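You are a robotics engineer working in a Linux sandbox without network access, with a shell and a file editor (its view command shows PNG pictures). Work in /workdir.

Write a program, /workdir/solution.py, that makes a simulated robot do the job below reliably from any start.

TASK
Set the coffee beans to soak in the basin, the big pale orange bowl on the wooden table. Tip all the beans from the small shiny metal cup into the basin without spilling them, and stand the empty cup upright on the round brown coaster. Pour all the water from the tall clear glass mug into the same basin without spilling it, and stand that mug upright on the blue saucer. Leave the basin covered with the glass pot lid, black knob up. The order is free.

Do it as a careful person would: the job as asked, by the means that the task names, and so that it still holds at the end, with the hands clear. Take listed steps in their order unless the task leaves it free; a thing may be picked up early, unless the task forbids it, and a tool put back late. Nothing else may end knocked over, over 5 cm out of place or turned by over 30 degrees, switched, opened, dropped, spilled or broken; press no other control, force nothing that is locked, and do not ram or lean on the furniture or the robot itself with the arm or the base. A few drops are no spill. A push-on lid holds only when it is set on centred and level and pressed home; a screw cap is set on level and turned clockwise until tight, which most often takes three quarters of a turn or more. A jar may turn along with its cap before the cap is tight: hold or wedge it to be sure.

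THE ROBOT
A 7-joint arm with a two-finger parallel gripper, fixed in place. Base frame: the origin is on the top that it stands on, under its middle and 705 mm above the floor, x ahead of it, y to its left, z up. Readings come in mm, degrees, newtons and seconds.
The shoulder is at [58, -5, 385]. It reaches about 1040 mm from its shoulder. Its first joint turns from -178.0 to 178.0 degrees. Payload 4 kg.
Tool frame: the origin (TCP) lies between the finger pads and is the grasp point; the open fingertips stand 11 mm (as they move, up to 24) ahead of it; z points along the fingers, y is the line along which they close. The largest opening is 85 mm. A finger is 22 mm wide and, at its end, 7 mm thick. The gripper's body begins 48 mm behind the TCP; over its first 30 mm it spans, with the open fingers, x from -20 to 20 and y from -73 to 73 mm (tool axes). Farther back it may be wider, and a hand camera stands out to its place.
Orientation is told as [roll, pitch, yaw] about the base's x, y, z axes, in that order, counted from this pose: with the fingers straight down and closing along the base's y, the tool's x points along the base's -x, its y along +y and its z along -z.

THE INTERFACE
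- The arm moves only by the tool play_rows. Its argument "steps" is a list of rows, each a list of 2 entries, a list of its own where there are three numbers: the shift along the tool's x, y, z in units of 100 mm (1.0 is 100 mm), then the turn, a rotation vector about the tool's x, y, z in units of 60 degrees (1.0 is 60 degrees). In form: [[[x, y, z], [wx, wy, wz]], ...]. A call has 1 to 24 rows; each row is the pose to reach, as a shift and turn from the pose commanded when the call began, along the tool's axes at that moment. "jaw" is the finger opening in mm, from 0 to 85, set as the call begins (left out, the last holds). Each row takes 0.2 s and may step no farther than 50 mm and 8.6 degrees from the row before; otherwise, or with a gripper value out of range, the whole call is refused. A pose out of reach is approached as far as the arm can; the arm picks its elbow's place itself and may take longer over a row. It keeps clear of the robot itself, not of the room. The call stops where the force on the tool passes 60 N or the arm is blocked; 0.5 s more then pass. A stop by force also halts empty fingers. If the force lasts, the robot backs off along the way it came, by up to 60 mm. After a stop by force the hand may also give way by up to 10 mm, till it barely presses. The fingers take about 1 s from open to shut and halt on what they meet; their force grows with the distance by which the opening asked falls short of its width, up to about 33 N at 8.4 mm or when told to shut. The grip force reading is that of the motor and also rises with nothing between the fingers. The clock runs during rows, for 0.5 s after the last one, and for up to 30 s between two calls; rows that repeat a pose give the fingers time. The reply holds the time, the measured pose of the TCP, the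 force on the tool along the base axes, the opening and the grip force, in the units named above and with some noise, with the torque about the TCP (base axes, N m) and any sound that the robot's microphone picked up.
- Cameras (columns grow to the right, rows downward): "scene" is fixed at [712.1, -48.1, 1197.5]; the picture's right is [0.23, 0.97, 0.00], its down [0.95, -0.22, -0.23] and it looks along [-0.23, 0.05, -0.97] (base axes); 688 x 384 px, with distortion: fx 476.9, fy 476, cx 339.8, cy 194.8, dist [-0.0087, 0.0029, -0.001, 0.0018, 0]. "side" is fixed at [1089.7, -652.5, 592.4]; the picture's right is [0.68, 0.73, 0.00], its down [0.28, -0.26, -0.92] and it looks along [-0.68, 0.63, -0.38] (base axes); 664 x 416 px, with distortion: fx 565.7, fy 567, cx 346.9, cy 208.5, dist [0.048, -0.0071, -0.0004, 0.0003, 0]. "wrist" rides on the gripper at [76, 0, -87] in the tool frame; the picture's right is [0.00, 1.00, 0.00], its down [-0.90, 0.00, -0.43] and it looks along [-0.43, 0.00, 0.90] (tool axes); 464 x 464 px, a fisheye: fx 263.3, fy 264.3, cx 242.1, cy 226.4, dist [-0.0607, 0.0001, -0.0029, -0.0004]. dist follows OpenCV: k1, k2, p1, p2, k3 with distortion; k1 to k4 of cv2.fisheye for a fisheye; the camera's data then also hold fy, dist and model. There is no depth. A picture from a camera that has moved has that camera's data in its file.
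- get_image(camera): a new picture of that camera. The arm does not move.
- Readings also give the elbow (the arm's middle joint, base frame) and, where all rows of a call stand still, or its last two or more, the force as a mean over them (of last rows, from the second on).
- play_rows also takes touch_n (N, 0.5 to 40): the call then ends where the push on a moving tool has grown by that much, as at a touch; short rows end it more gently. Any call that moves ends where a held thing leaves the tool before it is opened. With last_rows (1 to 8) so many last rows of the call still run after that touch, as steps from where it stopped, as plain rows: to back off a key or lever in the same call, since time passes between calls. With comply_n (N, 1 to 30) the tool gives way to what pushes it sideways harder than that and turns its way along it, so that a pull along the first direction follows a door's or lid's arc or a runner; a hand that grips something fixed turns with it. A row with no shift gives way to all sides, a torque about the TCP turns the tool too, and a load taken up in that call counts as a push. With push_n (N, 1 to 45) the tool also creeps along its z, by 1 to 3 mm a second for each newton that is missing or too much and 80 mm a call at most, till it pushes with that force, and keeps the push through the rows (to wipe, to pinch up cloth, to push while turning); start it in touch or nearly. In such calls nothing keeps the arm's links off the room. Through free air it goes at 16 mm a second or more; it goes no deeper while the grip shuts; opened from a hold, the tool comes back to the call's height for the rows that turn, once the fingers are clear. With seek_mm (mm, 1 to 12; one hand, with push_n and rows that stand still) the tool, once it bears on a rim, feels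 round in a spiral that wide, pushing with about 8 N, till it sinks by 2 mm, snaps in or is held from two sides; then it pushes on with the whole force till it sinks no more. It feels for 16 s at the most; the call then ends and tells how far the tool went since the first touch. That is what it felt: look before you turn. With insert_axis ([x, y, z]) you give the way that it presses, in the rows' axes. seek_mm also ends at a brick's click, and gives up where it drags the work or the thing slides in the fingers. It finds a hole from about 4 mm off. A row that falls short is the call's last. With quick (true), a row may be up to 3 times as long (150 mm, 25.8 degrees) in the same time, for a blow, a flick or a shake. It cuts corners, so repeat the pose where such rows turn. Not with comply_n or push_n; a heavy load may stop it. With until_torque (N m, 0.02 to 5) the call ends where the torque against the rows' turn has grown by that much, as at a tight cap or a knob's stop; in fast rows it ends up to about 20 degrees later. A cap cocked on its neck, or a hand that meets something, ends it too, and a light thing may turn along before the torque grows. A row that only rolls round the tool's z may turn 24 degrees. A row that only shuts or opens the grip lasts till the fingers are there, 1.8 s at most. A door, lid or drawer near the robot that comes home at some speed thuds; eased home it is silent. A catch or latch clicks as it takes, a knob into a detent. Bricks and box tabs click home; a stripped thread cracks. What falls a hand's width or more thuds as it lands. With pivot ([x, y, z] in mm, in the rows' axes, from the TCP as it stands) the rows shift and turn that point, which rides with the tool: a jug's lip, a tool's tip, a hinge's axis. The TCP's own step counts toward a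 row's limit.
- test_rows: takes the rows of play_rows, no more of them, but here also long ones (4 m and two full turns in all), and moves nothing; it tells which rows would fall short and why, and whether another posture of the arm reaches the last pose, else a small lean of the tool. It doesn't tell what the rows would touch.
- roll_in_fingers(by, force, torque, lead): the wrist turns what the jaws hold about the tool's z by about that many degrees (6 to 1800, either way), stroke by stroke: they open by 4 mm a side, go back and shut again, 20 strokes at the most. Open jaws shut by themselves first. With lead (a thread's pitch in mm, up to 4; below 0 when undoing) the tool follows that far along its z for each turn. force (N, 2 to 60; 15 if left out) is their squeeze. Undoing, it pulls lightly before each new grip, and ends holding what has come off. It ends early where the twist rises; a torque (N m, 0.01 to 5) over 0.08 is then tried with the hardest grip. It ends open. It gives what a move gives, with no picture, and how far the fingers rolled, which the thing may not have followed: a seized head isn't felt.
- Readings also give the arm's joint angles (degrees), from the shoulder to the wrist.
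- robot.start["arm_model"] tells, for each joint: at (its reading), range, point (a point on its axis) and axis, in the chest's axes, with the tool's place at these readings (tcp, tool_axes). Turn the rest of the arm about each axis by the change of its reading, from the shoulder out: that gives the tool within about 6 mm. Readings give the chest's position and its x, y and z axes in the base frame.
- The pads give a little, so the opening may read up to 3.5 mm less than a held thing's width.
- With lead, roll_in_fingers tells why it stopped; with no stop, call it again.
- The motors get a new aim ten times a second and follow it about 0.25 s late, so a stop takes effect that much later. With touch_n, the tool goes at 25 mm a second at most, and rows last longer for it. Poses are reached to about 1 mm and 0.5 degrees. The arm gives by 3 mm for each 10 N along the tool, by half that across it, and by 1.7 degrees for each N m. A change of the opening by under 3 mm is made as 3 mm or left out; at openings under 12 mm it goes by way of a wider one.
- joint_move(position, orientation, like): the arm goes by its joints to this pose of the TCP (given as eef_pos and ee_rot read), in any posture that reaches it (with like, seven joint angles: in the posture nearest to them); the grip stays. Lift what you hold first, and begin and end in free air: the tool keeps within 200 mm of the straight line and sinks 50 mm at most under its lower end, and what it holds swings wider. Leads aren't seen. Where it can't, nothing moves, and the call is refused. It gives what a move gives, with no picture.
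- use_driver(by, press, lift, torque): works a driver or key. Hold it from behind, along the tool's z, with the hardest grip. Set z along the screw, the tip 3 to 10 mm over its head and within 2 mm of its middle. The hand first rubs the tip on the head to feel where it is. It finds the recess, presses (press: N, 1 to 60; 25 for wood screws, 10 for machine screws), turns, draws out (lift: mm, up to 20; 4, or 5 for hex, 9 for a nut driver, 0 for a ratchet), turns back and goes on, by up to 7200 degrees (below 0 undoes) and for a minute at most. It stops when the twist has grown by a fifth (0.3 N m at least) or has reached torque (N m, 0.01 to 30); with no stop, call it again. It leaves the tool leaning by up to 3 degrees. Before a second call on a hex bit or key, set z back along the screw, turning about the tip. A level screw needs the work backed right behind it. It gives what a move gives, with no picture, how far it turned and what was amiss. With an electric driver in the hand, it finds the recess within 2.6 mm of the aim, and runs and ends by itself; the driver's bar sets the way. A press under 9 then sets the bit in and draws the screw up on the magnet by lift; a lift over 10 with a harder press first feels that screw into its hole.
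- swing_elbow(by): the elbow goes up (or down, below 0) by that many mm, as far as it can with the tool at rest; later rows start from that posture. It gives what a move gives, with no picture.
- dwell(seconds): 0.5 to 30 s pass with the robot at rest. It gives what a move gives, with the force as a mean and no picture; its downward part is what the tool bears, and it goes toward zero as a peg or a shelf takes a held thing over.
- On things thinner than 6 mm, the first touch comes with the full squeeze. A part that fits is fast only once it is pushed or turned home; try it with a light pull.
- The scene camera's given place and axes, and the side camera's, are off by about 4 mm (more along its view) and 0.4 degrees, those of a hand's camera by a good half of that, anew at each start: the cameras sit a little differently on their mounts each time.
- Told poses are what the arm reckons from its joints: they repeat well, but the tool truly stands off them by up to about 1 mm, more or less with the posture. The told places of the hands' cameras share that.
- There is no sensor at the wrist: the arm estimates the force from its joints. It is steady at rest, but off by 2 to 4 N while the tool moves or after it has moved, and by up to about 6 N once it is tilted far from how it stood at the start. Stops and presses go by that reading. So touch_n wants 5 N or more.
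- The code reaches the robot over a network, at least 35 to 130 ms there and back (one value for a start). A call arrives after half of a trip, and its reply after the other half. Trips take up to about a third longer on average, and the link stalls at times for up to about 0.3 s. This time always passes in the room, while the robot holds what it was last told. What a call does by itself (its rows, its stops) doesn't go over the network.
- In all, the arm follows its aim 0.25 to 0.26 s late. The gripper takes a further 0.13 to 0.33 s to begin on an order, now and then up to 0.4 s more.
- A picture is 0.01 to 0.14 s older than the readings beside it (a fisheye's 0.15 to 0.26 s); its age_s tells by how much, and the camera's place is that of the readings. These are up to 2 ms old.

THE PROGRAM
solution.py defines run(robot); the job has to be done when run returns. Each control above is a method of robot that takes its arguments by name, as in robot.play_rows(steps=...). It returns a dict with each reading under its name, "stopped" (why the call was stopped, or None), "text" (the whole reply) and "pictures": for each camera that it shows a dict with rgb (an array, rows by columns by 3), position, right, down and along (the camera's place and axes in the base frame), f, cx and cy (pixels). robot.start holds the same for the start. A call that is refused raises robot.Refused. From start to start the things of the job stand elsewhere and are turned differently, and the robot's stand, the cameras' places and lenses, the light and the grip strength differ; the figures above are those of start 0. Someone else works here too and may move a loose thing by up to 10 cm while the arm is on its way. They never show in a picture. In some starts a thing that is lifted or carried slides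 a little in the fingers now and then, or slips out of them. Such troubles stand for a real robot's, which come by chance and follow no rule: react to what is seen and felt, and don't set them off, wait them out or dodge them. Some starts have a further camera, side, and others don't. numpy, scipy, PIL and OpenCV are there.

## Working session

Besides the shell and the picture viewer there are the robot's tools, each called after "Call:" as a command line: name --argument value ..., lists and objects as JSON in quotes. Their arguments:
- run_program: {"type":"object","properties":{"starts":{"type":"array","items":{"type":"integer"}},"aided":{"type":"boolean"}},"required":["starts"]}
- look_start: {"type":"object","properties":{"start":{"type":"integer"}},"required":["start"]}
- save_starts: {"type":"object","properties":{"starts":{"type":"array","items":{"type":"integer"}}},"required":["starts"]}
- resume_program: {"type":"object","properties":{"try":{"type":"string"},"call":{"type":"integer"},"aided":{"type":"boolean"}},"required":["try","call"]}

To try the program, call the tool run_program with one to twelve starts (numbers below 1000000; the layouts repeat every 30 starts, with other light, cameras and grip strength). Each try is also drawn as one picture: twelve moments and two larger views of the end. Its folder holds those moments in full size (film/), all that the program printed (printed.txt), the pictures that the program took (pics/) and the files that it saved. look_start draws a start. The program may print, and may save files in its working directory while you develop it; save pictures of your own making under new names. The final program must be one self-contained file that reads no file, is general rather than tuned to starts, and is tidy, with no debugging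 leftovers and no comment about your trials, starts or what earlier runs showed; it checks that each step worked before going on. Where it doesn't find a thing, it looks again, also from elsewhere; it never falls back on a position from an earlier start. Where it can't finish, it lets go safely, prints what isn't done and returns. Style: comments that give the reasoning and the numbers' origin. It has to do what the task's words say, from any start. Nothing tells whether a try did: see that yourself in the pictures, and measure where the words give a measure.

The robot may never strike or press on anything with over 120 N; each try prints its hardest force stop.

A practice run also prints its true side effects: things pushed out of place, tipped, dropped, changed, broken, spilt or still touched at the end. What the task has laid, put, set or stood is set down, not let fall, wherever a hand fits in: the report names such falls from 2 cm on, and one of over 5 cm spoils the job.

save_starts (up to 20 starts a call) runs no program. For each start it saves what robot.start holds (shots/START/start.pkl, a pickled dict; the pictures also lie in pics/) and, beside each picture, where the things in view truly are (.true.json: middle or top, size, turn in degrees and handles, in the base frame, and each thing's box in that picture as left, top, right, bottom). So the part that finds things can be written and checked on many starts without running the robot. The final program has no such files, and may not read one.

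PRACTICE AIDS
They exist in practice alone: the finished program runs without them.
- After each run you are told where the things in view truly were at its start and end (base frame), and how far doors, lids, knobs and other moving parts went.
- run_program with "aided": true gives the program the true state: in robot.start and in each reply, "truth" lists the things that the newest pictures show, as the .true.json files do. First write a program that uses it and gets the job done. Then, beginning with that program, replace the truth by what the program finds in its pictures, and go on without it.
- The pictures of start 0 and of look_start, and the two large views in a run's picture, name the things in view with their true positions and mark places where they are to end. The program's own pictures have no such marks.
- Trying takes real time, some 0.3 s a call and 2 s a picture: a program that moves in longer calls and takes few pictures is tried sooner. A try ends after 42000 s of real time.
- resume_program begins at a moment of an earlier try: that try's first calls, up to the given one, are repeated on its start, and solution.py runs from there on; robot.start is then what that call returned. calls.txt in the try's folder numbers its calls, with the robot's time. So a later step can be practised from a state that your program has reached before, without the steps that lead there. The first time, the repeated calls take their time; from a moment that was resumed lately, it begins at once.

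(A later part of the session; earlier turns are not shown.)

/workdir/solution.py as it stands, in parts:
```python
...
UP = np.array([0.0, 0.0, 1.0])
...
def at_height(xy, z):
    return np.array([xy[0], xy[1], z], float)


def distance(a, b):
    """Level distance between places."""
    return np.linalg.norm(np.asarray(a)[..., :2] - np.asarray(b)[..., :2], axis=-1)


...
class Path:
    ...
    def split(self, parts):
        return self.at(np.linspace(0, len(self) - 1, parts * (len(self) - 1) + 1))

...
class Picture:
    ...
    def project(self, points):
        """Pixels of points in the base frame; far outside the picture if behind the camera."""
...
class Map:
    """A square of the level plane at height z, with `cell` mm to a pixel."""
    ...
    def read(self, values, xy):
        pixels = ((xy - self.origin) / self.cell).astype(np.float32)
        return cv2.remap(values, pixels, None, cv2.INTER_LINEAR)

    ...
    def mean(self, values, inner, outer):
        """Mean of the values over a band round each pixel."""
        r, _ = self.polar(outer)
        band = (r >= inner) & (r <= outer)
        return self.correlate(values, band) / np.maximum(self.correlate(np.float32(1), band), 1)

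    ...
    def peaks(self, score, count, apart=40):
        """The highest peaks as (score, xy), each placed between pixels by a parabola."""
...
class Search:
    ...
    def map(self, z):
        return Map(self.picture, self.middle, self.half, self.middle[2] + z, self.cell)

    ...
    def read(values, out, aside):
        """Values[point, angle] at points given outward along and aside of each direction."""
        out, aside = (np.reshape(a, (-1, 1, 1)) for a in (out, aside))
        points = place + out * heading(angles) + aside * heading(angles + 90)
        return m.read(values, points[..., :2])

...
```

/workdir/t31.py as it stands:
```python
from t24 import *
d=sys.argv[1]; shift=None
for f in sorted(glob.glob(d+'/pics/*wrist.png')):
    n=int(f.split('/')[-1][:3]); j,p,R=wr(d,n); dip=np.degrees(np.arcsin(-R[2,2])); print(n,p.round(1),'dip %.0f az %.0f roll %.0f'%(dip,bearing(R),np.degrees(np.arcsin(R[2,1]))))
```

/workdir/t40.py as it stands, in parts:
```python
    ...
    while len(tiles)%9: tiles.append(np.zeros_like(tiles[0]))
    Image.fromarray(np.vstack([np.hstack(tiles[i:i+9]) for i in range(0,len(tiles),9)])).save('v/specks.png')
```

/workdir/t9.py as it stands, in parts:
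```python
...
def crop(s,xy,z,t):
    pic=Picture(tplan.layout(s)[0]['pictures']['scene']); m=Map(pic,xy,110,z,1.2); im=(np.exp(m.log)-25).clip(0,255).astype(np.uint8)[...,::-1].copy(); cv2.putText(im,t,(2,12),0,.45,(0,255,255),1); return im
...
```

```bash
cd /workdir && cat src/20_planner.py; cat build.sh
```

```text
# ----------------------------------------------------------------------------------------------
# Planning: many grasps, pours and set-downs are followed through with the kinematics, and the
# one that stays farthest from joint ends, singular postures and obstacles is taken.
# ----------------------------------------------------------------------------------------------

# Balls (x, y, z, radius; tool frame) that cover the open hand, measured from side pictures:
# fingers, linkage, palm, the box under it, the camera, the white module on top, the wrist.
HAND = np.array([(0, s * y, z, r) for s in (1, -1) for y, z, r in
                 ((48, 4, 14), (55, -25, 18), (55, -52, 23), (55, -78, 23))]
                + [(0, 0, -72, 30), (-34, 0, -102, 31), (82, 0, -97, 23), (54, 27, -150, 31),
                   (54, -27, -150, 31), (0, 0, -270, 50), (0, 0, -310, 65)]
                + [(0, 0, z, 42) for z in (-120, -155, -190, -230)], float)
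CAMERA = np.array([76.0, 0, -87])  # the wrist camera in the tool frame
LINK_RADIUS = 55
# The robot's own stand, measured from pictures: its plate, the camera pole and the arm's column.
PLATE_MIDDLE, PLATE_HALF, PLATE_TOP = np.array([22, 43]), np.array([112, 175]), 105
POSTS = [(-50, 165, 32, 1200), (60, 0, 55, 440)]
# Ground farther than this from every known thing may hold other things, up to about this high.
KNOWN_GROUND, CLUTTER_TOP = 170, 240
CEILING = 1000  # the scene camera hangs over the table from about 1100 up
AZIMUTHS = np.arange(-180, 180, 15.0)
LIFT = 30  # this far over its seat a thing is free of it
CARRY = SIZE["basin"][1] + 35  # a carried thing's foot passes at least this high
LIFTING_REACH = 840  # at about 880, arm and full mug together take all the shoulder's torque


@dataclass
class Grip:
    """How an upright thing is held: fingers dipping by `dip`, the TCP `height` over its foot."""
    name: str
    dip: float
    height: float
    handle: float = None  # azimuth of the handle, from the direction of the fingers
    ahead: float = 0.0  # how far the TCP lies beyond the thing's axis

    def tool(self, foot, axes):
        """Tool poses for poses of the thing, whose x axis runs along the fingers."""
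        return Path(foot + apply(axes, [self.ahead, 0, self.height]), axes @ hand_axes(0, self.dip))

    def upright(self, place, az, rise=0):
        return self.tool(place + rise * UP, turn(UP, np.asarray(az)[..., None]))

    def in_tool(self, points):
        """Points given from the thing's foot, in the tool frame."""
        return (np.asarray(points) - [self.ahead, 0, self.height]) @ hand_axes(0, self.dip)

    def after_slide(self, shift, swivel):
        """The grip once the rim has shifted (tool frame) and the thing swivelled in the pads."""
        top, dip = SIZE[self.name][1], self.dip + swivel
        if self.name == "cup":  # any flatter, the hand would meet the table before the cup does
            dip = max(dip, 22)
        x, _, z = hand_axes(0, dip) @ (self.in_tool(top * UP) + shift)
        return replace(self, dip=dip, ahead=-x, height=top - z)

    def balls(self):
        """Balls that cover the held thing's outline, in the tool frame."""
        radius, top = SIZE[self.name]
        points = [(radius - 8) * heading(a) + [0, 0, z] for a in range(0, 360, 30)
                  for z in np.linspace(8, top - 8, 1 + top // 35)]
        if self.handle is not None:
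            points += [(HANDLE_REACH - 8) * heading(self.handle) + [0, 0, z]
                       for z in (45, 70, 95, HANDLE_TOP - 8)]
        return np.column_stack([self.in_tool(points), np.full(len(points), 10.0)])


# The vessels are held from the side near their centres of mass, so that they don't swivel when
# tipped. The cup's grips dip enough to keep the wrist off the table, the mug's little enough to
# keep the palm off the glass. The lid is held by its knob, with the fingertips just off its dome.
GRIPS = {"cup": [Grip("cup", 25, 42), Grip("cup", 35, 42)],
         "mug": [Grip("mug", 18, 76), Grip("mug", 18, 92)],
         "lid": [Grip("lid", 90, 56), Grip("lid", 65, 57)]}
RIM_GRIPS = [Grip("mug", 25, 143), Grip("mug", 40, 142)]  # over the handle, to turn the mug by
# The cup's first grip, turned by 90 degrees along with a cup that lies with its mouth ahead.
FALLEN_GRIP = Grip("cup", 115, FALLEN_AXIS, ahead=7)
# Nothing leaves either vessel before a tilt of 60 degrees. Beans have left the cup by 110 degrees
# and water the mug by 100; 20 more make sure.
EMPTY_TILT = {"cup": 110, "mug": 100}
POUR_SIDES = {"cup": range(-60, 61, 30), "mug": range(-90, 91, 30)}  # from the fingers' direction


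def place_balls(balls, p, R):
    return p[..., None, :] + balls[:, :3] @ R.swapaxes(-1, -2)


def gap_to_post(points, x, y, radius, top):
    beside = np.hypot(points[..., 0] - x, points[..., 1] - y) - radius
    above = points[..., 2] - top
    return np.where((beside > 0) & (above > 0), np.hypot(beside, above), np.maximum(beside, above))


def shortfall(value, enough):
    """A cost of 0 where the value is enough, growing to 1 as it falls to zero."""
    return np.maximum(1 - value / enough, 0) ** 2


def cheapest(options, keep):
    return sorted(options, key=lambda option: option[0])[:keep]


class Planner:
    def __init__(self, kinematics, where):
        self.kin = kinematics
        self.where = where  # name -> the middle of each thing's foot, kept up by the caller

    def seat(self, target):
        return at_height(self.where[target], SEAT[target])

    def free_ground(self, name):
        """Free places for a thing: its own, then some toward the others, and so on the table."""
        home, middle = self.where[name], np.mean(list(self.where.values()), 0)
        places = [home] + [at_height(home + f * (middle - home), 0) for f in np.linspace(0.2, 1, 5)]
        return [place for place in places if place[2] > 0 or all(
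            distance(place, self.where[other]) > SIZE[name][0] + SIZE[other][0]
            for other in self.where if other != name)]

    def posts(self, ignore):
        """The things as upright cylinders; the lid as its flat glass and its knob."""
        found = []
        for name, (x, y, foot) in self.where.items():
            if name not in ignore:
                shapes = {"lid": [(SIZE["lid"][0], 28), (20, SIZE["lid"][1])],
                          "mug": [SIZE["mug"], (HANDLE_REACH, HANDLE_TOP)]}.get(name, [SIZE[name]])
                found += [(x, y, radius, foot + top) for radius, top in shapes]
        return found

    def clearance(self, points, radii, ignore):
        """Least gap between the balls and the things on the table or the robot's stand."""
        outside = np.abs(points[..., :2] - PLATE_MIDDLE) - PLATE_HALF
        outside = np.concatenate([outside, points[..., 2:] - PLATE_TOP], -1)
        gap = np.linalg.norm(np.maximum(outside, 0), axis=-1)
        for post in POSTS + self.posts(ignore):
            gap = np.minimum(gap, gap_to_post(points, *post))
        return (gap - radii).min(-1)

    def posture_cost(self, q, ignore=(), load=None):
        """Cost of the postures q[n, 7]; infinite where one is at a joint's end or too near."""
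        tcp, tool, joints, _ = self.kin.forward(q)
        hand = place_balls(HAND, tcp, tool)
        fore = joints[:, 5:6] + (joints[:, 3:4] - joints[:, 5:6]) * np.linspace(0.2, 1, 5)[:, None]
        upper = joints[:, 3:4] + (joints[:, 1:2] - joints[:, 3:4]) * np.c_[[0.2, 0.4]]
        balls = np.concatenate([hand, fore, upper], 1)
        radii = np.concatenate([HAND[:, 3], np.full(7, LINK_RADIUS)])
        gap = np.minimum(self.clearance(balls, radii, ignore), (balls[..., 2] - radii).min(1) + 10)
        gap = np.minimum(gap, CEILING - (balls[..., 2] + radii).max(1))
        if load is not None:
            gap = np.minimum(gap, self.clearance(place_balls(load, tcp, tool), load[:, 3], ignore))
        known = np.array([place[:2] for place in self.where.values()] + [PLATE_MIDDLE])
        astray = distance(balls[:, :, None], known).min(-1) + radii
        depth = np.minimum(astray - KNOWN_GROUND, CLUTTER_TOP - (balls[..., 2] - radii)).max(1)
        margin = np.minimum(q - self.kin.limits[:, 0], self.kin.limits[:, 1] - q).min(1)
        cost = (4 * shortfall(gap, 40) + 4 * shortfall(margin, 25)
                + (np.maximum(depth, 0) / 100) ** 2 + shortfall(joints[:, 3, 2] - 250, 250) * 4)
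        return np.where((gap < 4) | (margin < 3), np.inf, cost)

    def follow(self, q, path, ignore=(), load=None):
        """Follow path[n] from the postures q[n]: the postures at the end and the worst cost."""
        lead = np.broadcast_shapes(q.shape[:-1], path.p.shape[:-2], (1,))
        q, cost = np.broadcast_to(q, lead + (7,)).copy(), np.zeros(lead)
        p = np.broadcast_to(path.p, lead + path.p.shape[-2:])
        R = np.broadcast_to(path.R, lead + path.R.shape[-3:])
        for i in range(len(path)):
            live = np.flatnonzero(np.isfinite(cost))
            if not len(live):
                break
            now = q[live]
            for _ in range(3):
                now, error, effort = self.kin.step(now, p[live, i], R[live, i])
            here = self.posture_cost(now, ignore, load) + (effort / 8) ** 2
            q[live], cost[live] = now, np.maximum(cost[live], np.where(error > 3, np.inf, here))
        return q, cost

    # -- paths ---------------------------------------------------------------------------------

    def swing(self, start, end, steps=12):
        """Paths between poses that differ by a turn about the vertical, round the column."""
        f = np.linspace(0, 1, steps + 1)
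        a, b = start.p - self.kin.shoulder, end.p - self.kin.shoulder
        sweep = wrap(azimuth(b) - azimuth(a))
        reach = np.hypot(a[..., 0], a[..., 1]) * (1 - f) + np.hypot(b[..., 0], b[..., 1]) * f
        height = a[..., 2] * (1 - f) + b[..., 2] * f
        p = reach[..., None] * heading(azimuth(a) + sweep * f) + height[..., None] * UP
        yaw = sweep + wrap(bearing(end.R) - bearing(start.R) - sweep)
        return Path(self.kin.shoulder + p, turn(UP, yaw * f) @ start.R)

    def carry(self, grip, start, end):
        """From the pose `start` straight up, where the thing is upright, round, and down to `end`.

        The foot clears by 35 mm the basin and whatever stands within a hand's length of the way.
        """
        way = self.swing(start, end).p.reshape(-1, 3)
        foot = max([CARRY] + [top + 35 for x, y, radius, top in self.posts([grip.name])
                              if distance(way, (x, y)).min() < radius + 150])
        a, b = (Path(np.maximum(e.p, [-np.inf, -np.inf, foot + grip.height]),
                     hand_axes(bearing(e.R), grip.dip)) for e in (start, end))
        return (start + a).split(2)[:-1] + self.swing(a, b) + (b + end).split(2)[1:]

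    def lift(self, grip, place, az):
        """Two poses: just off the table and drawn in to where the arm can raise it, and lifted."""
        inward = at_height(self.kin.shoulder - place, 0)
        near = place + inward * max(1 - LIFTING_REACH / np.linalg.norm(inward), 0) * (place[2] == 0)
        return grip.upright(near, az, 4) + grip.upright(near, az, LIFT)

    @staticmethod
    def approach(grip, place, az):
        """Four poses: looking down on the thing, drawn back, 85 mm short of it, and round it."""
        grasp, top = grip.upright(place, az), place[2] + SIZE[grip.name][1]
        ready = Path(grasp.p - 85 * grasp.R[..., 2], grasp.R)
        # From a dip of 45 degrees on, the camera sees straight down past the palm. The view is
        # from 20 mm short of the axis and 180 mm over the top, with the fingers 50 mm above it.
        az = np.asarray(az)[..., None]
        axes = hand_axes(az, max(grip.dip, 45))
        view = Path(at_height(place, top + 180) - 20 * heading(az) - apply(axes, CAMERA), axes)
        if grip is FALLEN_GRIP:  # leaning back so far, the camera cannot look straight down
            view = Path(grasp.p - 150 * grasp.R[..., 2], grasp.R)
        back = Path(np.maximum(ready.p, [-np.inf, -np.inf, top + 45]),
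                    hand_axes(az, max(grip.dip, 35)))
        return view + back + ready + grasp

    def tipping(self, grip, az, side):
        """Tip the vessel toward `side` of the fingers' direction az, with its lip over the basin.

        The lip stays 25 mm short of the basin's middle, as what leaves it flies on a little. From
        70 degrees on, where pouring begins, it is as low as keeps vessel and hand 14 mm clear of
        the rim. Before that they keep 35 mm, as the foot then passes the rim, and a swivel in the
        pads shifts it most. Gives a pose for every 10 degrees, and the lip's height while pouring.
        """
        radius, top = SIZE[grip.name]
        tilts = np.arange(0, EMPTY_TILT[grip.name] + 21, 10.0)
        axes = turn(heading(side + 90), tilts)
        feet = -25 * heading(side) - apply(axes, radius * heading(side) + top * UP)
        local = grip.tool(feet, axes)
        balls = np.vstack([HAND, grip.balls()])
        points = place_balls(balls, local.p, local.R)
        room = balls[:, 3] + np.interp(tilts, (50, 70), (35, 14))[:, None]
        beside = np.maximum(np.hypot(points[..., 0], points[..., 1]) - SIZE["basin"][0], 0)
        over_rim = SIZE["basin"][1] + np.sqrt(np.maximum(room**2 - beside**2, 0))
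        lip = (np.where(beside < room, over_rim, room + 15) - points[..., 2]).max(1)
        yaw = turn(UP, np.asarray(az)[..., None])
        feet = self.where["basin"] + apply(yaw, feet + lip[:, None] * UP)
        return grip.tool(feet, yaw @ axes), lip[tilts >= 70].mean()

    # -- choices, each as a list of tuples that begin with their cost, cheapest first ------------

    def overviews(self, place, q):
        """Postures with the camera 430 mm over a place and the hand over all: (cost, posture).

        At a low dip the fingers hide more of the ground; at the end of its reach the arm has to
        look from short of the place.
        """
        az, dip, short = np.array(list(itertools.product(AZIMUTHS[::2], (45, 65, 85), (20, 100)))).T
        axes = hand_axes(az, dip)
        cameras = at_height(place, 430) - short[:, None] * heading(az)
        postures, index = self.kin.postures(cameras - apply(axes, CAMERA), axes)
        if not len(postures):
            return []
        cost = self.posture_cost(postures) + np.abs(postures - q).max(1) / 100
        cost += (shortfall(dip - 45, 20) / 2 + short / 40)[index]
        return cheapest([(c, posture) for c, posture in zip(cost, postures) if np.isfinite(c)], 4)

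    def lookouts(self, grip, q, start, target):
        """Poses near `start` that show the target past the held thing: (cost, pose).

        The camera sees freely along a line 6 degrees above the fingers' direction. To point that
        line downward, a vessel is pitched, though well short of spilling.
        """
        pitches = (0,) if grip.name == "lid" else (30, 45)
        options = np.array(list(itertools.product(range(-60, 61, 30), pitches, (30, 110))), float)
        axes = hand_axes(bearing(start.R[0]) + options[:, 0], grip.dip + options[:, 1])
        cameras = start.p[0] + options[:, 2:] * UP + apply(axes, CAMERA)
        sight = apply(axes @ turn([0, 1, 0], -6), UP)
        spot = at_height(self.where[target], SIZE[target][1])
        cameras = spot + sight * (cameras[:, 2:] - spot[2]) / sight[:, 2:]
        poses = Path((cameras - apply(axes, CAMERA))[:, None], axes[:, None])
        way = (start + poses).split(5)
        cost = self.follow(q, way[1:], [grip.name], grip.balls())[1]
        cost += sum(part.sum(1) for part in way.extent()) / 200
        return cheapest([(cost[i], poses.pick(i)) for i in np.flatnonzero(np.isfinite(cost))], 2)

    def grasps(self, grips, azimuths):
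        """Ways to reach and lift: (cost, grip, azimuth, first posture, last posture)."""
        found = []
        for grip in grips:
            place = self.where[grip.name]
            path = self.approach(grip, place, azimuths) + self.lift(grip, place, azimuths)
            first, index = self.kin.postures(path.p[:, 0], path.R[:, 0])
            if len(first):
                last, cost = self.follow(first, path.split(2).pick(index), [grip.name])
                found += [(cost[i], grip, azimuths[index[i]], first[i], last[i])
                          for i in np.flatnonzero(np.isfinite(cost))]
        return cheapest(found, None)

    def pours(self, grip, q, start):
        """Ways to carry from the pose `start` and pour: (cost, azimuth, side, posture there)."""
        found = []
        for side in POUR_SIDES[grip.name]:
            if grip.handle is not None and abs(wrap(side - grip.handle)) < 60:
                continue  # the handle would hang under the stream
            tips, lip = self.tipping(grip, AZIMUTHS, side)
            wrists = tips.p - self.kin.hand * tips.R[..., 2] - self.kin.shoulder
            reach = np.linalg.norm(wrists, axis=-1).max(1)
            k = np.flatnonzero(reach < self.kin.upper + self.kin.fore)
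            if not len(k):
                continue
            way = self.carry(grip, start, tips[:1].pick(k))
            over, cost = self.follow(q, way[1:], [grip.name], grip.balls())
            cost += self.follow(over, tips.pick(k), [grip.name, "basin"], grip.balls())[1]
            cost += (lip - 100) / 40  # the longer the fall, the more splash
            cost += max(abs(side) - 60, 0) / 30  # tipped sideways, the camera looks past the basin
            cost += way.extent()[1].sum(1) / 300  # less turning on the way is calmer
            found += [(cost[i], AZIMUTHS[k[i]], side, over[i])
                      for i in np.flatnonzero(np.isfinite(cost))]
        return cheapest(found, 6)

    def set_downs(self, grip, q, start, seat, ignore):
        """Ways to carry from the pose `start` to a seat, set down and leave: (cost, azimuth)."""
        way = self.carry(grip, start, grip.upright(seat, AZIMUTHS, LIFT))
        over, cost = self.follow(q, way[1:], ignore, grip.balls())
        cost += self.follow(over, self.approach(grip, seat, AZIMUTHS)[::-1].split(2), ignore)[1]
        cost += way.extent()[1].sum(1) / 300
        return cheapest([(c, az) for c, az in zip(cost, AZIMUTHS) if np.isfinite(c)], 6)

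    def errands(self, name, pour, handle=None):
        """Grasps that go on to a pour, if asked, and a set-down: (cost, grip, azimuth, posture).

        The mug's handle has to point away from the hand: within 55 degrees it stays beyond the
        fingertips, and up to 80 they enter its opening, which is 65 mm high.
        """
        azimuths = AZIMUTHS if handle is None else handle + np.arange(-80, 81, 10.0)
        options = []
        for cost, grip, az, first, lifted in self.grasps(GRIPS[name], azimuths):
            if handle is not None:
                grip = replace(grip, handle=float(wrap(handle - az)))
                cost += max(abs(grip.handle) - 55, 0) / 20 + (grip.height - 76) / 40
            if cost < 5 or handle is None:  # rather than take the mug awkwardly, it is turned first
                options.append((cost, grip, az, first, lifted))
        found, target = [], TARGET[name]
        for cost, grip, az, first, lifted in cheapest(options, 60):
            if len(found) >= 16:
                break
            start = self.lift(grip, self.where[name], az)[-1:]
            stages = [(0, lifted, start)] if not pour else [
                (more, over, self.tipping(grip, az_over, side)[0][:1])
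                for more, az_over, side, over in self.pours(grip, lifted, start)[:1]]
            for more, q, pose in stages:
                for last, _ in self.set_downs(grip, q, pose, self.seat(target), [name, target])[:1]:
                    found.append((cost + more + last, grip, az, first))
        return cheapest(found, 4)

    def twists(self, handle):
        """Ways to turn the mug on the spot so it can be taken: (cost, grip, az, posture, turn)."""
        place, found = self.where["mug"], []
        wanted = np.array([(c, az) for c, _, az, _, _ in self.grasps(GRIPS["mug"], AZIMUTHS)])
        if not len(wanted):
            return []
        # From 55 to 115 degrees off the fingers' direction, the handle would lie under a finger.
        offsets = np.r_[np.arange(-50, 51, 10.0), np.arange(120, 241, 10.0)]
        turns = np.r_[np.arange(-120, -10, 10.0), np.arange(20, 121, 10.0)]
        off = np.abs(wrap(handle + turns[:, None] - wanted[:, 1]))
        left = (wanted[:, 0] + np.maximum(off - 50, 0) / 12).min(1) + np.abs(turns) / 100
        for cost, grip, az, first, lifted in self.grasps(RIM_GRIPS, handle - offsets)[:24]:
            grip = replace(grip, handle=float(wrap(handle - az)))
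            way = grip.tool(place + 3 * UP, turn(UP, az + np.outer(turns, np.linspace(0, 1, 9))))
            q, more = self.follow(lifted, way, ["mug"], grip.balls())
            leave = self.approach(grip, place, az + turns)[::-1]
            total = cost + np.maximum(more, self.follow(q, leave, ["mug"])[1]) + left
            if np.isfinite(total.min()):
                found.append((total.min(), grip, az, first, turns[total.argmin()]))
        return cheapest(found, 4)
#!/bin/sh
cd /workdir; if [ "$1" = dev ]; then cat src/*.py dev/harness.py > solution.py; else cat src/*.py > solution.py; fi; python3 -m py_compile solution.py && wc -l solution.py
```

```bash
cd /workdir && cat dev/harness.py; ls dev; sed -n 45,80p runs/024_start531/calls.txt | tr '\n' ';'; python3 t31.py runs/024_start531 | head -24; cat runs/024_start531/pics/037_wrist.json | head -c 900; ls runs | tail -20; grep -l "slipped" runs/*/printed.txt | xargs grep -H slipped
```

```text
# ---- development harness (not part of the final program) ----
import json, time, sys, pickle
np.set_printoptions(precision=1, suppress=True, linewidth=200)
NM={'cup of coffee beans':'cup','popcorn bowl':'basin','cork coaster':'coaster','glass mug':'mug','saucer':'saucer','glass pot lid':'lid'}
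class Proxy:
    def __init__(s, robot):
        s.r=robot; s.start=robot.start; s.Refused=robot.Refused; s.T={}; s.job=None; s.n=0; s.t=0; s.rel=None; s.pics=[]; s.take(robot.start,'start')
    def place(s,n):
        t=s.T[n]; c=np.array(t['centre'],float)
        if n=='mug': c=c-19.5*heading(t['yaw'])
        return at_height(c,t['foot_top_z'][0])
    def take(s,o,what):
        for t in o.get('truth') or []:
            n=NM.get(t['name'])
            if not n: continue
            old=s.T.get(n); s.T[n]=t
            held=s.job and s.job.held and s.job.held.name==n
            if old and not held and (np.abs(np.subtract(old['centre'],t['centre'])).max()>2 or abs(old['tilt']-t['tilt'])>1):
                print(f'    [{s.n}] TRUTH {n} moved during {what}',old['centre'],'->',t['centre'],'yaw',old['yaw'],t['yaw'],'tilt',t['tilt'])
    def __getattr__(s,k):
        f=getattr(s.r,k)
        def g(**a):
            o=f(**a); s.n+=1; s.take(o,k); who=[sys._getframe(i).f_code.co_name for i in (1,2,3)]
            if 't' in o: s.t=o['t']
            if k=='get_image':
                j=s.job; s.pics.append(dict(n=s.n,cam=a['camera'],who=who,p=j.arm.p.tolist(),R=j.arm.R.tolist(),q=j.arm.q.tolist(),gap=j.arm.gap,held=j.held and [j.held.name,float(j.held.dip),float(j.held.height),j.held.handle,float(j.held.ahead)],emptied=sorted(j.emptied),shift=j.wrist_shift.tolist(),sshift=j.scene_shift.tolist(),truth=dict(s.T),seen=[NM[t['name']] for t in o.get('truth') or [] if t['name'] in NM],where={k:v.tolist() for k,v in j.where.items()},pos=list(map(float,o['pictures'][a['camera']]['position']))))
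                json.dump(s.pics,open('log.json','w'))
            elif 'eef_pos' in o:
                x=''; j=s.job
                if j.held and j.held.name in s.T and any(NM.get(t['name'])==j.held.name for t in o.get('truth') or []):
                    R=Rotation.from_euler('xyz',o['ee_rot'],degrees=True).as_matrix()@FINGERS_DOWN; A=R@hand_axes(0,j.taken.dip).T
                    t=s.T[j.held.name]; rel=(np.array(t['centre'])-o['eef_pos'])@A
                    x=f" rel {rel} tilt {t['tilt']} / {np.degrees(np.arccos(A[2,2])):.0f}"
                snd=o.get('sound') or o.get('sounds') or ''
                print(f"    [{s.n}] {o['t']:.1f} {k[:5]} {who[2] if who[1] in ('go','travel','joint_leg') else who[1]} {np.array(o['eef_pos'])} F{np.array(o['contact_force'])} gap {o['finger_gap']} {o['grip_force']}{x} {(o['stopped'] or '')[:90]} {snd}")
            return o
        return g
_init=Job.__init__
def _i(self,robot): _init(self,robot); robot.job=self
Job.__init__=_i
_search=Survey.search
def _s(self,name,picture,middle,reach=NEARBY,mark=None):
    sc,pl=_search(self,name,picture,middle,reach,mark); who=[sys._getframe(i).f_code.co_name for i in (1,2)]; P=self.robot
    if who[0]!='notice_moves' or distance(pl,middle)>25 and sc>.45:
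        print(f'  search {name} {who[0]} {who[1]} score {sc:.2f} off {(pl-middle)[:2]}',('err %s'%(pl-P.place(name))[:2]) if name in P.T else pl[:2])
    return sc,pl
Survey.search=_s
_hd=handle_direction
def handle_direction(picture,place,expected=None):
    h=_hd(picture,place,expected); T=PROXY.T
    print('  handle',h,'expected',expected,'err %.0f'%wrap(h-T['mug']['yaw']) if 'mug' in T else ''); return h
_fr=fit_rim
def fit_rim(*a):
    r=_fr(*a); print('  fit',r,'dip %.0f height %.0f ahead %.0f'%(a[2][0].dip,a[2][0].height,a[2][0].ahead)); return r
_g=Job.grasp
def _gg(self,options):
    print('  GRASP',[(round(float(o[0]),1),o[1].name,o[1].dip,o[1].height,o[1].handle,round(float(o[2])))+tuple(o[4:]) for o in options[:2]]); o=_g(self,options); print('  shifts',self.wrist_shift,self.scene_shift); return o
Job.grasp=_gg
_run=run
def run(robot):
    global PROXY
    PROXY=Proxy(robot); t=time.time(); _run(PROXY)
    print('END sim',PROXY.t,'calls',PROXY.n,'real',round(time.time()-t),'cpu',round(time.process_time()))
__pycache__
base.py
cam.py
exp1.py
exp2.py
harness.py
kin.py
lay.py
resume304.py
45 116.5 s get_image;46 121.5 s play_rows;47 125.9 s play_rows;48 130.6 s play_rows;49 132.7 s dwell;50 132.8 s get_image;51 138.2 s play_rows;52 138.4 s test_rows;53 143.3 s play_rows;54 145.9 s play_rows;55 146.0 s get_image;56 149.4 s play_rows;57 152.2 s play_rows;58 152.3 s get_image;59 156.9 s play_rows;60 159.6 s play_rows;61 161.8 s play_rows;62 161.9 s get_image;63 163.8 s play_rows;64 163.9 s get_image;65 164.2 s get_image;66 171.7 s joint_move;67 177.3 s joint_move;68 182.9 s joint_move;69 183.0 s get_image;70 185.3 s play_rows;71 185.5 s get_image;72 189.8 s play_rows;73 192.4 s play_rows;74 196.6 s play_rows;75 196.8 s get_image;76 198.9 s test_rows;77 202.0 s play_rows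;78 204.6 s play_rows;79 204.7 s get_image;80 209.4 s play_rows;0 [497.6 -26.2 433.5] dip 90 az 180 roll -0
5 [ 379.1 -554.1  320.1] dip 65 az -60 roll -0
12 [512.6  60.5 136.2] dip 45 az -60 roll 0
14 [481.3 101.1  92.4] dip 35 az -60 roll -0
18 [515.8  40.   44.1] dip 35 az -60 roll 0
21 [516.   40.1 164.6] dip 35 az -60 roll -0
37 [516.6  92.6 320.6] dip 65 az -90 roll 0
42 [522.1   1.6 136.4] dip 45 az 75 roll 0
44 [509.3 -48.8  92.5] dip 35 az 75 roll 0
50 [527.3  17.6 165.5] dip 35 az 75 roll 0
55 [ 402.8 -447.1  258.6] dip 80 az 45 roll -0
59 [ 415.1 -435.7  172.3] dip 85 az 45 roll 0
66 [ 442.5 -406.8  179.3] dip 15 az 45 roll 0
73 [450.   19.4 259.3] dip 80 az 135 roll -0
76 [388.1  83.3  66.1] dip 40 az 135 roll 0
81 [434.8  36.6  94.8] dip 40 az 135 roll -0
83 [396.   74.5 144.5] dip 45 az 135 roll -0
89 [ 400.6 -610.   216.1] dip 45 az -24 roll -0
91 [ 335.7 -581.5  104.6] dip 18 az -24 roll -0
96 [ 411.1 -614.3  198.2] dip 18 az -24 roll 0
101 [ 352.2 -450.   230.3] dip 63 az 30 roll 0
105 [ 463.5 -494.6  174.7] dip 34 az 42 roll 41
111 [ 462.9 -458.2  172.1] dip 15 az 131 roll 49
117 [ 174.  -548.7  229.7] dip 63 az -75 roll 0
{"position": [516.9, 60.8, 431.7], "right": [-1.0, -0.0026, 0.0018], "down": [-0.0026, 1.0, 0.0067], "along": [-0.0018, 0.0067, -1.0], "f": 263.3, "cx": 242.1, "cy": 226.4, "fy": 264.3, "dist": [-0.0607, 0.0001, -0.0029, -0.0004], "model": "fisheye", "age_s": 0.209}023_start496
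023_start497
023_start498
023_start499
023_start500
023_start501
023_start502
023_start503
024_start504
024_start505
024_start506
024_start507
024_start508
024_start509
024_start510
024_start514
024_start515
024_start527
024_start531
024_start538
runs/024_start531/printed.txt:Setback: the cup has slipped out.
```

```bash
cd /workdir && cat dev/resume304.py; cat runs/024_start504/printed.txt; cat runs/*/printed.txt | grep -h "^Setback" | sed 's/(.*//' | sort | uniq -c | sort -rn | head -30; cat > t42.py <<'E'
import sys, json, numpy as np, cv2
from PIL import Image
sys.path.insert(0,'.')
from solution import *
def load(f):
    d=json.load(open(f.replace('.png','.json'))); d['rgb']=np.array(Image.open(f).convert('RGB')); return d
P=Picture(load('runs/024_start531/pics/037_wrist.png'))
m=Map(P,[500,20],170,3,0.7)
im=(np.exp(m.log)-25).clip(0,255).astype(np.uint8)
Image.fromarray(im).resize((972,972),Image.BICUBIC).save('v/t.png')
dark=m.mean(m.light,10,16)-m.mean(m.light,0,2.5)
for s,xy in m.peaks(dark,8,12):
    r=lambda v: float(m.read(v,xy[None,None])[0,0])
    print(round(s,2),xy.round(1),'blue',round(r(m.mean(m.blue,10,16)),2),'spread',round(r(np.sqrt(np.maximum(m.mean(m.light**2,10,16)-m.mean(m.light,10,16)**2,0))),2),'light',round(r(m.mean(m.light,0,2.5)),2))
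E
python3 t42.py
```

```text
_init2=Job.__init__
def _i2(self,robot):
    _init2(self,robot); self.emptied.add('cup'); self.wrist_shift=np.array([1e-3,0,0])
Job.__init__=_i2
Setback: a move fell short (stopped in row 7: the held thing left the tool; the commanded pose is now the measured one).
     40 Setback: there is no way to grasp.
     25 Setback: not found: cup.
     13 Setback: a move fell short 
     11 Setback: nothing bears the mug.
      6 Setback: the mug has slid in the fingers.
      4 Setback: the lying cup's mouth is not at this end.
      4 Setback: the lid has been moved.
      4 Setback: the fingers missed the lid.
      3 Setback: the mug stands well after all.
      3 Setback: the cup stands well after all.
      2 Setback: the mug stands off the middle of the saucer.
      2 Setback: the lid met something over the basin.
      1 Setback: the mug is not yet empty.
      1 Setback: the mug is not where it was.
      1 Setback: the mug has been moved.
      1 Setback: the hand met something on its way round the lid.
      1 Setback: the cup has slipped out.
      1 Setback: the basin has been moved.
      1 Setback: the arm refused a move 
1.06 [521.9 -84.5] blue -0.59 spread 0.06 light 4.03
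0.87 [555.1 -12.8] blue -0.26 spread 0.84 light 3.4
0.85 [497.4  -2.1] blue -0.27 spread 0.81 light 3.36
0.82 [543.2 -24. ] blue -0.31 spread 0.75 light 3.49
0.81 [560.    6.5] blue -0.2 spread 0.84 light 3.4
0.81 [505.4 -18.1] blue -0.3 spread 0.8 light 3.48
0.8 [385.7 -30.6] blue -0.58 spread 0.07 light 4.27
0.78 [523.2  34.8] blue -0.31 spread 0.69 light 3.33
```

View /workdir/v/t.png

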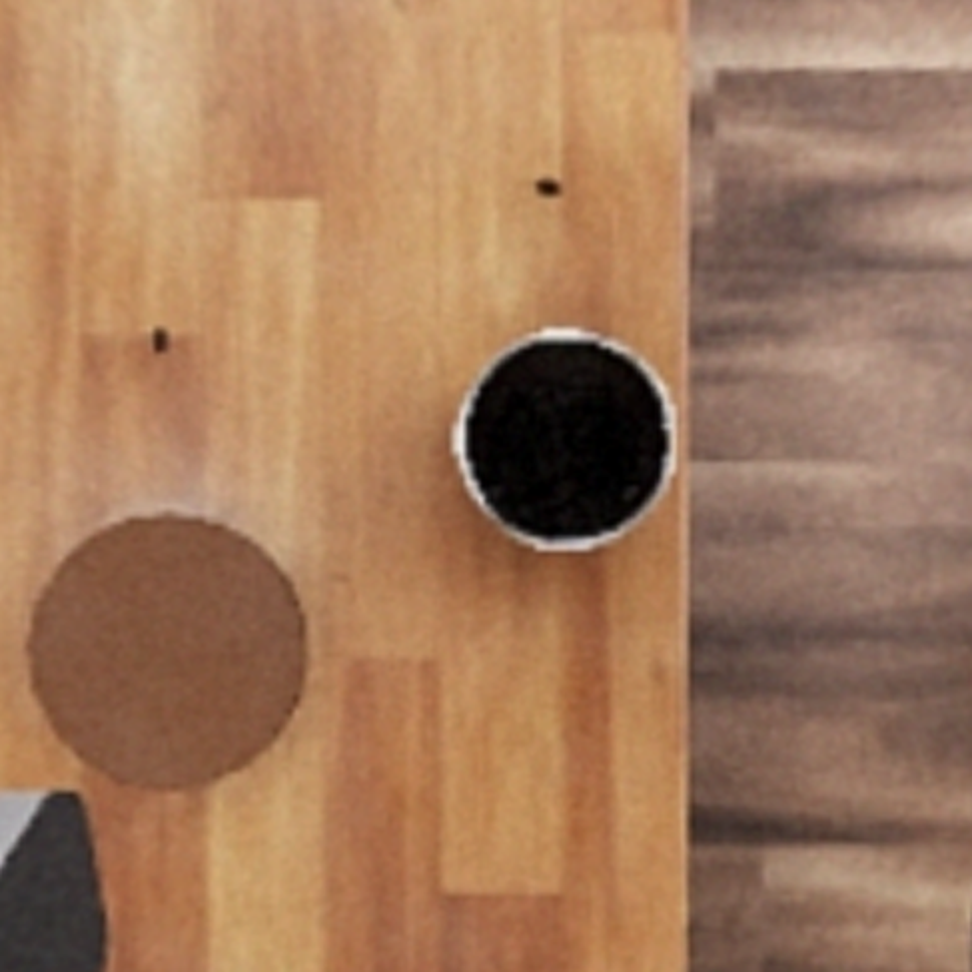

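```bash
cd /workdir && cat > /tmp/stray.py <<'E'


def stray_beans(picture, middle, reach):
    """Places of beans on the bare table: black specks of about 9 by 6 mm amid even wood.

    A bean is darker than the wood by 0.8 or more, its grain by up to 0.25.
    """
    m = Map(picture, middle, reach + 20, 3, 1)
    ground = ndimage.grey_closing(m.light, 15)  # the table with the specks filled in
    spread = np.sqrt(np.maximum(m.mean(ground**2, 0, 16) - m.mean(ground, 0, 16) ** 2, 0))
    bare = ((spread < 0.15) & (m.mean(m.blue, 8, 16) < -0.4) & (distance(m.xy, middle) < reach)
            & ndimage.binary_erosion(m.clear, iterations=8))
    labels, count = ndimage.label(ground - m.light > 0.45)
    specks = [labels == i for i in range(1, count + 1) if 12 <= (labels == i).sum() <= 150]
    return [at_height(m.xy[speck].mean(0), 0) for speck in specks
            if bare[speck].all() and np.ptp(m.xy[speck], axis=0).max() < 24]
E
cat > t43.py <<'E'
import sys, json, glob, numpy as np, cv2, time
from PIL import Image
sys.path.insert(0,'.')
import solution as S
from solution import *
if not hasattr(S,'stray_beans'): exec(open('/tmp/stray.py').read())
from multiprocessing import Pool
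def load(f):
    d=json.load(open(f.replace('.png','.json'))); d['rgb']=np.array(Image.open(f).convert('RGB')); return d
def one(f):
    d=json.load(open(f.replace('.png','.json')))
    if d['along'][2]>-0.9 or d['position'][2]<380: return None
    P=Picture(load(f)); p=P.position
    beans=stray_beans(P,at_height(p,0),240)
    out=[]
    for b in beans:
        u,v=P.project(b+3*UP)
        im=Image.fromarray(P.rgb).crop((u-25,v-25,u+25,v+25)).resize((130,130),Image.BICUBIC)
        a=np.array(im); cv2.putText(a,f.split('start')[1][:3]+'/'+f[-13:-10],(2,14),0,0.5,(0,255,0),1); out.append(a)
    return f,beans,out
fs=sorted(f for b in sys.argv[1:] for f in glob.glob('runs/%s_start*/pics/*_wrist.png'%b))
t=time.time()
with Pool(4) as p: R=[r for r in p.map(one,fs) if r]
print(len(R),'pictures',sum(len(r[1]) for r in R),'specks in',sum(1 for r in R if r[1]),round(time.time()-t))
tiles=[a for r in R for a in r[2][:2]][:60]
while len(tiles)%10: tiles.append(np.zeros_like(tiles[0]))
Image.fromarray(np.vstack([np.hstack(tiles[i:i+10]) for i in range(0,len(tiles),10)])).save('v/specks.png')
E
python3 t43.py 024 023 022 021 020
```

```text
186 pictures 34 specks in 23 14
```

View /workdir/v/specks.png

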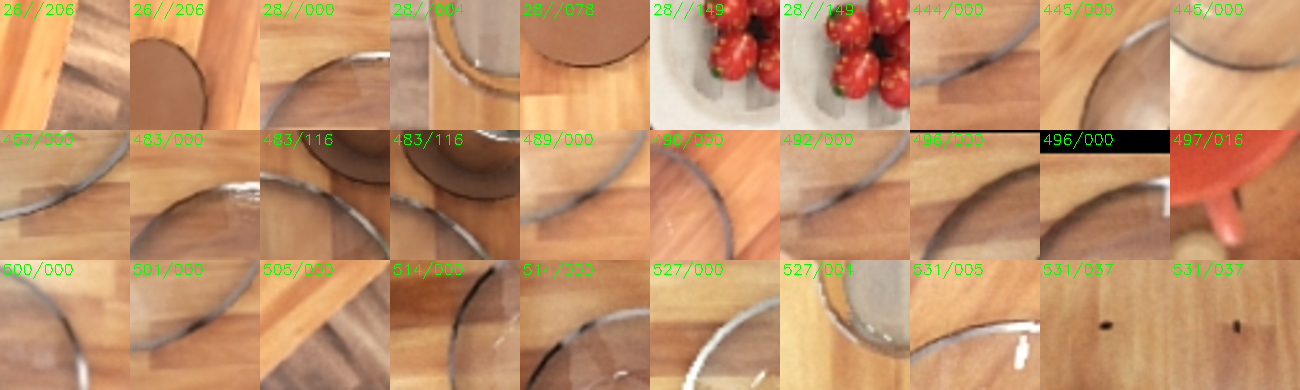

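```bash
cd /workdir && cat > t44.py <<'E'
import sys, json, glob, numpy as np, cv2, time
from PIL import Image
sys.path.insert(0,'.')
from solution import *
from multiprocessing import Pool
def load(f):
    d=json.load(open(f.replace('.png','.json'))); d['rgb']=np.array(Image.open(f).convert('RGB')); return d
def one(f):
    d=json.load(open(f.replace('.png','.json')))
    real='024_start531' in f and int(f[-13:-10])>30
    if (d['along'][2]>-0.9 or d['position'][2]<380) and not real: return []
    P=Picture(load(f)); middle=at_height(P.position,0); reach=240
    m = Map(P, middle, reach + 20, 3, 1)
    ground = ndimage.grey_closing(m.light, 15)
    spread = np.sqrt(np.maximum(m.mean(ground**2, 0, 16) - m.mean(ground, 0, 16) ** 2, 0))
    blue=m.mean(m.blue, 8, 16); green=m.mean(m.green,8,16); dark=ground-m.light; ringd=m.mean(dark,8,16); core=m.mean(dark,0,2)
    bare = ((spread < 0.15) & (blue < -0.4) & (distance(m.xy, middle) < reach) & ndimage.binary_erosion(m.clear, iterations=8))
    labels, count = ndimage.label(dark > 0.45); out=[]
    for i in range(1,count+1):
        s=labels==i
        if 12<=s.sum()<=150 and bare[s].all() and np.ptp(m.xy[s],axis=0).max()<24:
            xy=m.xy[s].mean(0); isb=real and min(distance(xy,(522,-84.5)),distance(xy,(386,-30.6)))<8
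            if real and not isb: continue
            out.append(f"{'BEAN' if isb else '    '} {f.split('start')[1][:3]}/{f[-13:-10]} z{d['position'][2]:.0f} {xy.round(0)} area {s.sum()} core {core[s].max():.2f} ring {ringd[s].mean():.2f} spread {spread[s].mean():.2f} blue {blue[s].mean():.2f} green {green[s].mean():.2f} sd {np.sqrt(np.linalg.eigvalsh(np.cov(m.xy[s].T))).round(1)}")
    return out
fs=sorted(f for b in sys.argv[1:] for f in glob.glob('runs/%s_start*/pics/*_wrist.png'%b))
with Pool(4) as p:
    for r in p.map(one,fs):
        for l in r: print(l)
E
python3 t44.py 024 023 022 021 020
```

```text
     26//206 z432 [899.  94.] area 18 core 0.55 ring 0.09 spread 0.06 blue -0.52 green 0.01 sd [1.2 1.3]
     26//206 z432 [537. 203.] area 18 core 0.49 ring 0.06 spread 0.08 blue -0.64 green -0.03 sd [0.4 3.6]
     28//000 z553 [  52. -396.] area 37 core 0.52 ring 0.09 spread 0.13 blue -0.56 green -0.00 sd [0.7 4.8]
     28//004 z432 [ 547. -649.] area 12 core 0.43 ring 0.11 spread 0.05 blue -0.51 green 0.02 sd [0.4 2.6]
     28//078 z432 [397. -98.] area 36 core 0.57 ring 0.05 spread 0.10 blue -0.64 green -0.01 sd [0.5 5.3]
     28//149 z432 [145. 749.] area 56 core 0.67 ring 0.15 spread 0.11 blue -0.50 green -0.13 sd [1.3 4.8]
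     28//149 z432 [144. 761.] area 31 core 0.51 ring 0.22 spread 0.11 blue -0.73 green -0.22 sd [1.9 2.5]
     28//149 z432 [138. 770.] area 44 core 0.62 ring 0.21 spread 0.13 blue -0.83 green -0.25 sd [1.6 2.6]
     28//149 z432 [-61. 786.] area 19 core 0.48 ring 0.15 spread 0.13 blue -0.51 green -0.01 sd [1.1 1.8]
     28//149 z432 [-80. 798.] area 15 core 0.49 ring 0.12 spread 0.04 blue -0.50 green 0.00 sd [0.8 1.7]
     444/000 z519 [ 243. -257.] area 53 core 0.61 ring 0.08 spread 0.06 blue -0.51 green -0.05 sd [1.  4.4]
     445/000 z539 [ 281. -223.] area 37 core 0.49 ring 0.09 spread 0.06 blue -0.56 green 0.00 sd [0.7 4.7]
     445/000 z539 [ 452. -163.] area 15 core 0.45 ring 0.06 spread 0.07 blue -0.44 green -0.00 sd [0.6 2. ]
     457/000 z493 [ 245. -302.] area 31 core 0.53 ring 0.08 spread 0.06 blue -0.46 green -0.01 sd [0.8 3.6]
     483/000 z538 [  50. -394.] area 12 core 0.46 ring 0.08 spread 0.14 blue -0.57 green 0.00 sd [0.7 1.5]
     483/116 z432 [ 228. -198.] area 28 core 0.62 ring 0.11 spread 0.12 blue -0.53 green -0.03 sd [1.  2.3]
     483/116 z432 [ 246. -182.] area 17 core 0.44 ring 0.07 spread 0.06 blue -0.65 green -0.05 sd [0.6 2.6]
     489/000 z543 [ 234. -298.] area 37 core 0.56 ring 0.07 spread 0.05 blue -0.50 green -0.02 sd [1.  3.3]
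     490/000 z542 [307. -46.] area 23 core 0.52 ring 0.05 spread 0.03 blue -0.56 green -0.03 sd [0.7 2.7]
     492/000 z494 [ 243. -250.] area 43 core 0.66 ring 0.06 spread 0.06 blue -0.46 green -0.04 sd [1.2 3. ]
     496/000 z464 [  70. -372.] area 16 core 0.47 ring 0.14 spread 0.11 blue -0.53 green -0.02 sd [0.9 1.6]
     496/000 z464 [  54. -346.] area 39 core 0.50 ring 0.12 spread 0.11 blue -0.52 green 0.00 sd [1.1 3.6]
     496/000 z464 [  49. -331.] area 38 core 0.50 ring 0.12 spread 0.09 blue -0.49 green -0.00 sd [1.2 2.9]
     497/016 z431 [ 77. 369.] area 18 core 0.52 ring 0.04 spread 0.04 blue -0.81 green -0.14 sd [0.6 2.4]
     500/000 z552 [  92. -213.] area 37 core 0.52 ring 0.07 spread 0.05 blue -0.43 green -0.02 sd [0.8 4.1]
     501/000 z522 [ 236. -304.] area 61 core 0.70 ring 0.07 spread 0.04 blue -0.53 green -0.03 sd [1.3 3.9]
     505/000 z555 [325. 485.] area 17 core 0.48 ring 0.07 spread 0.09 blue -0.45 green -0.01 sd [1.  1.6]
     514/000 z508 [108. 253.] area 24 core 0.62 ring 0.07 spread 0.13 blue -0.57 green -0.02 sd [0.8 2.9]
     514/000 z508 [ 52. 309.] area 18 core 0.55 ring 0.03 spread 0.09 blue -0.41 green -0.01 sd [0.7 2.4]
     527/000 z512 [  70. -429.] area 22 core 0.47 ring 0.09 spread 0.12 blue -0.41 green 0.02 sd [1.  2.3]
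     527/004 z432 [ 433. -780.] area 31 core 0.48 ring 0.11 spread 0.05 blue -0.42 green 0.03 sd [0.7 4.4]
     531/005 z431 [ 225. -431.] area 20 core 0.48 ring 0.09 spread 0.04 blue -0.45 green -0.00 sd [0.6 2.7]
BEAN 531/037 z432 [522. -85.] area 34 core 1.20 ring 0.05 spread 0.04 blue -0.59 green 0.03 sd [1.4 2. ]
BEAN 531/037 z432 [386. -31.] area 29 core 0.81 ring 0.04 spread 0.07 blue -0.58 green -0.00 sd [1.1 2.1]
BEAN 531/044 z205 [520. -78.] area 40 core 1.11 ring 0.06 spread 0.04 blue -0.70 green 0.03 sd [1.4 2.3]
BEAN 531/083 z260 [383. -27.] area 32 core 0.82 ring 0.04 spread 0.09 blue -0.57 green -0.01 sd [1.2 2.3]
```

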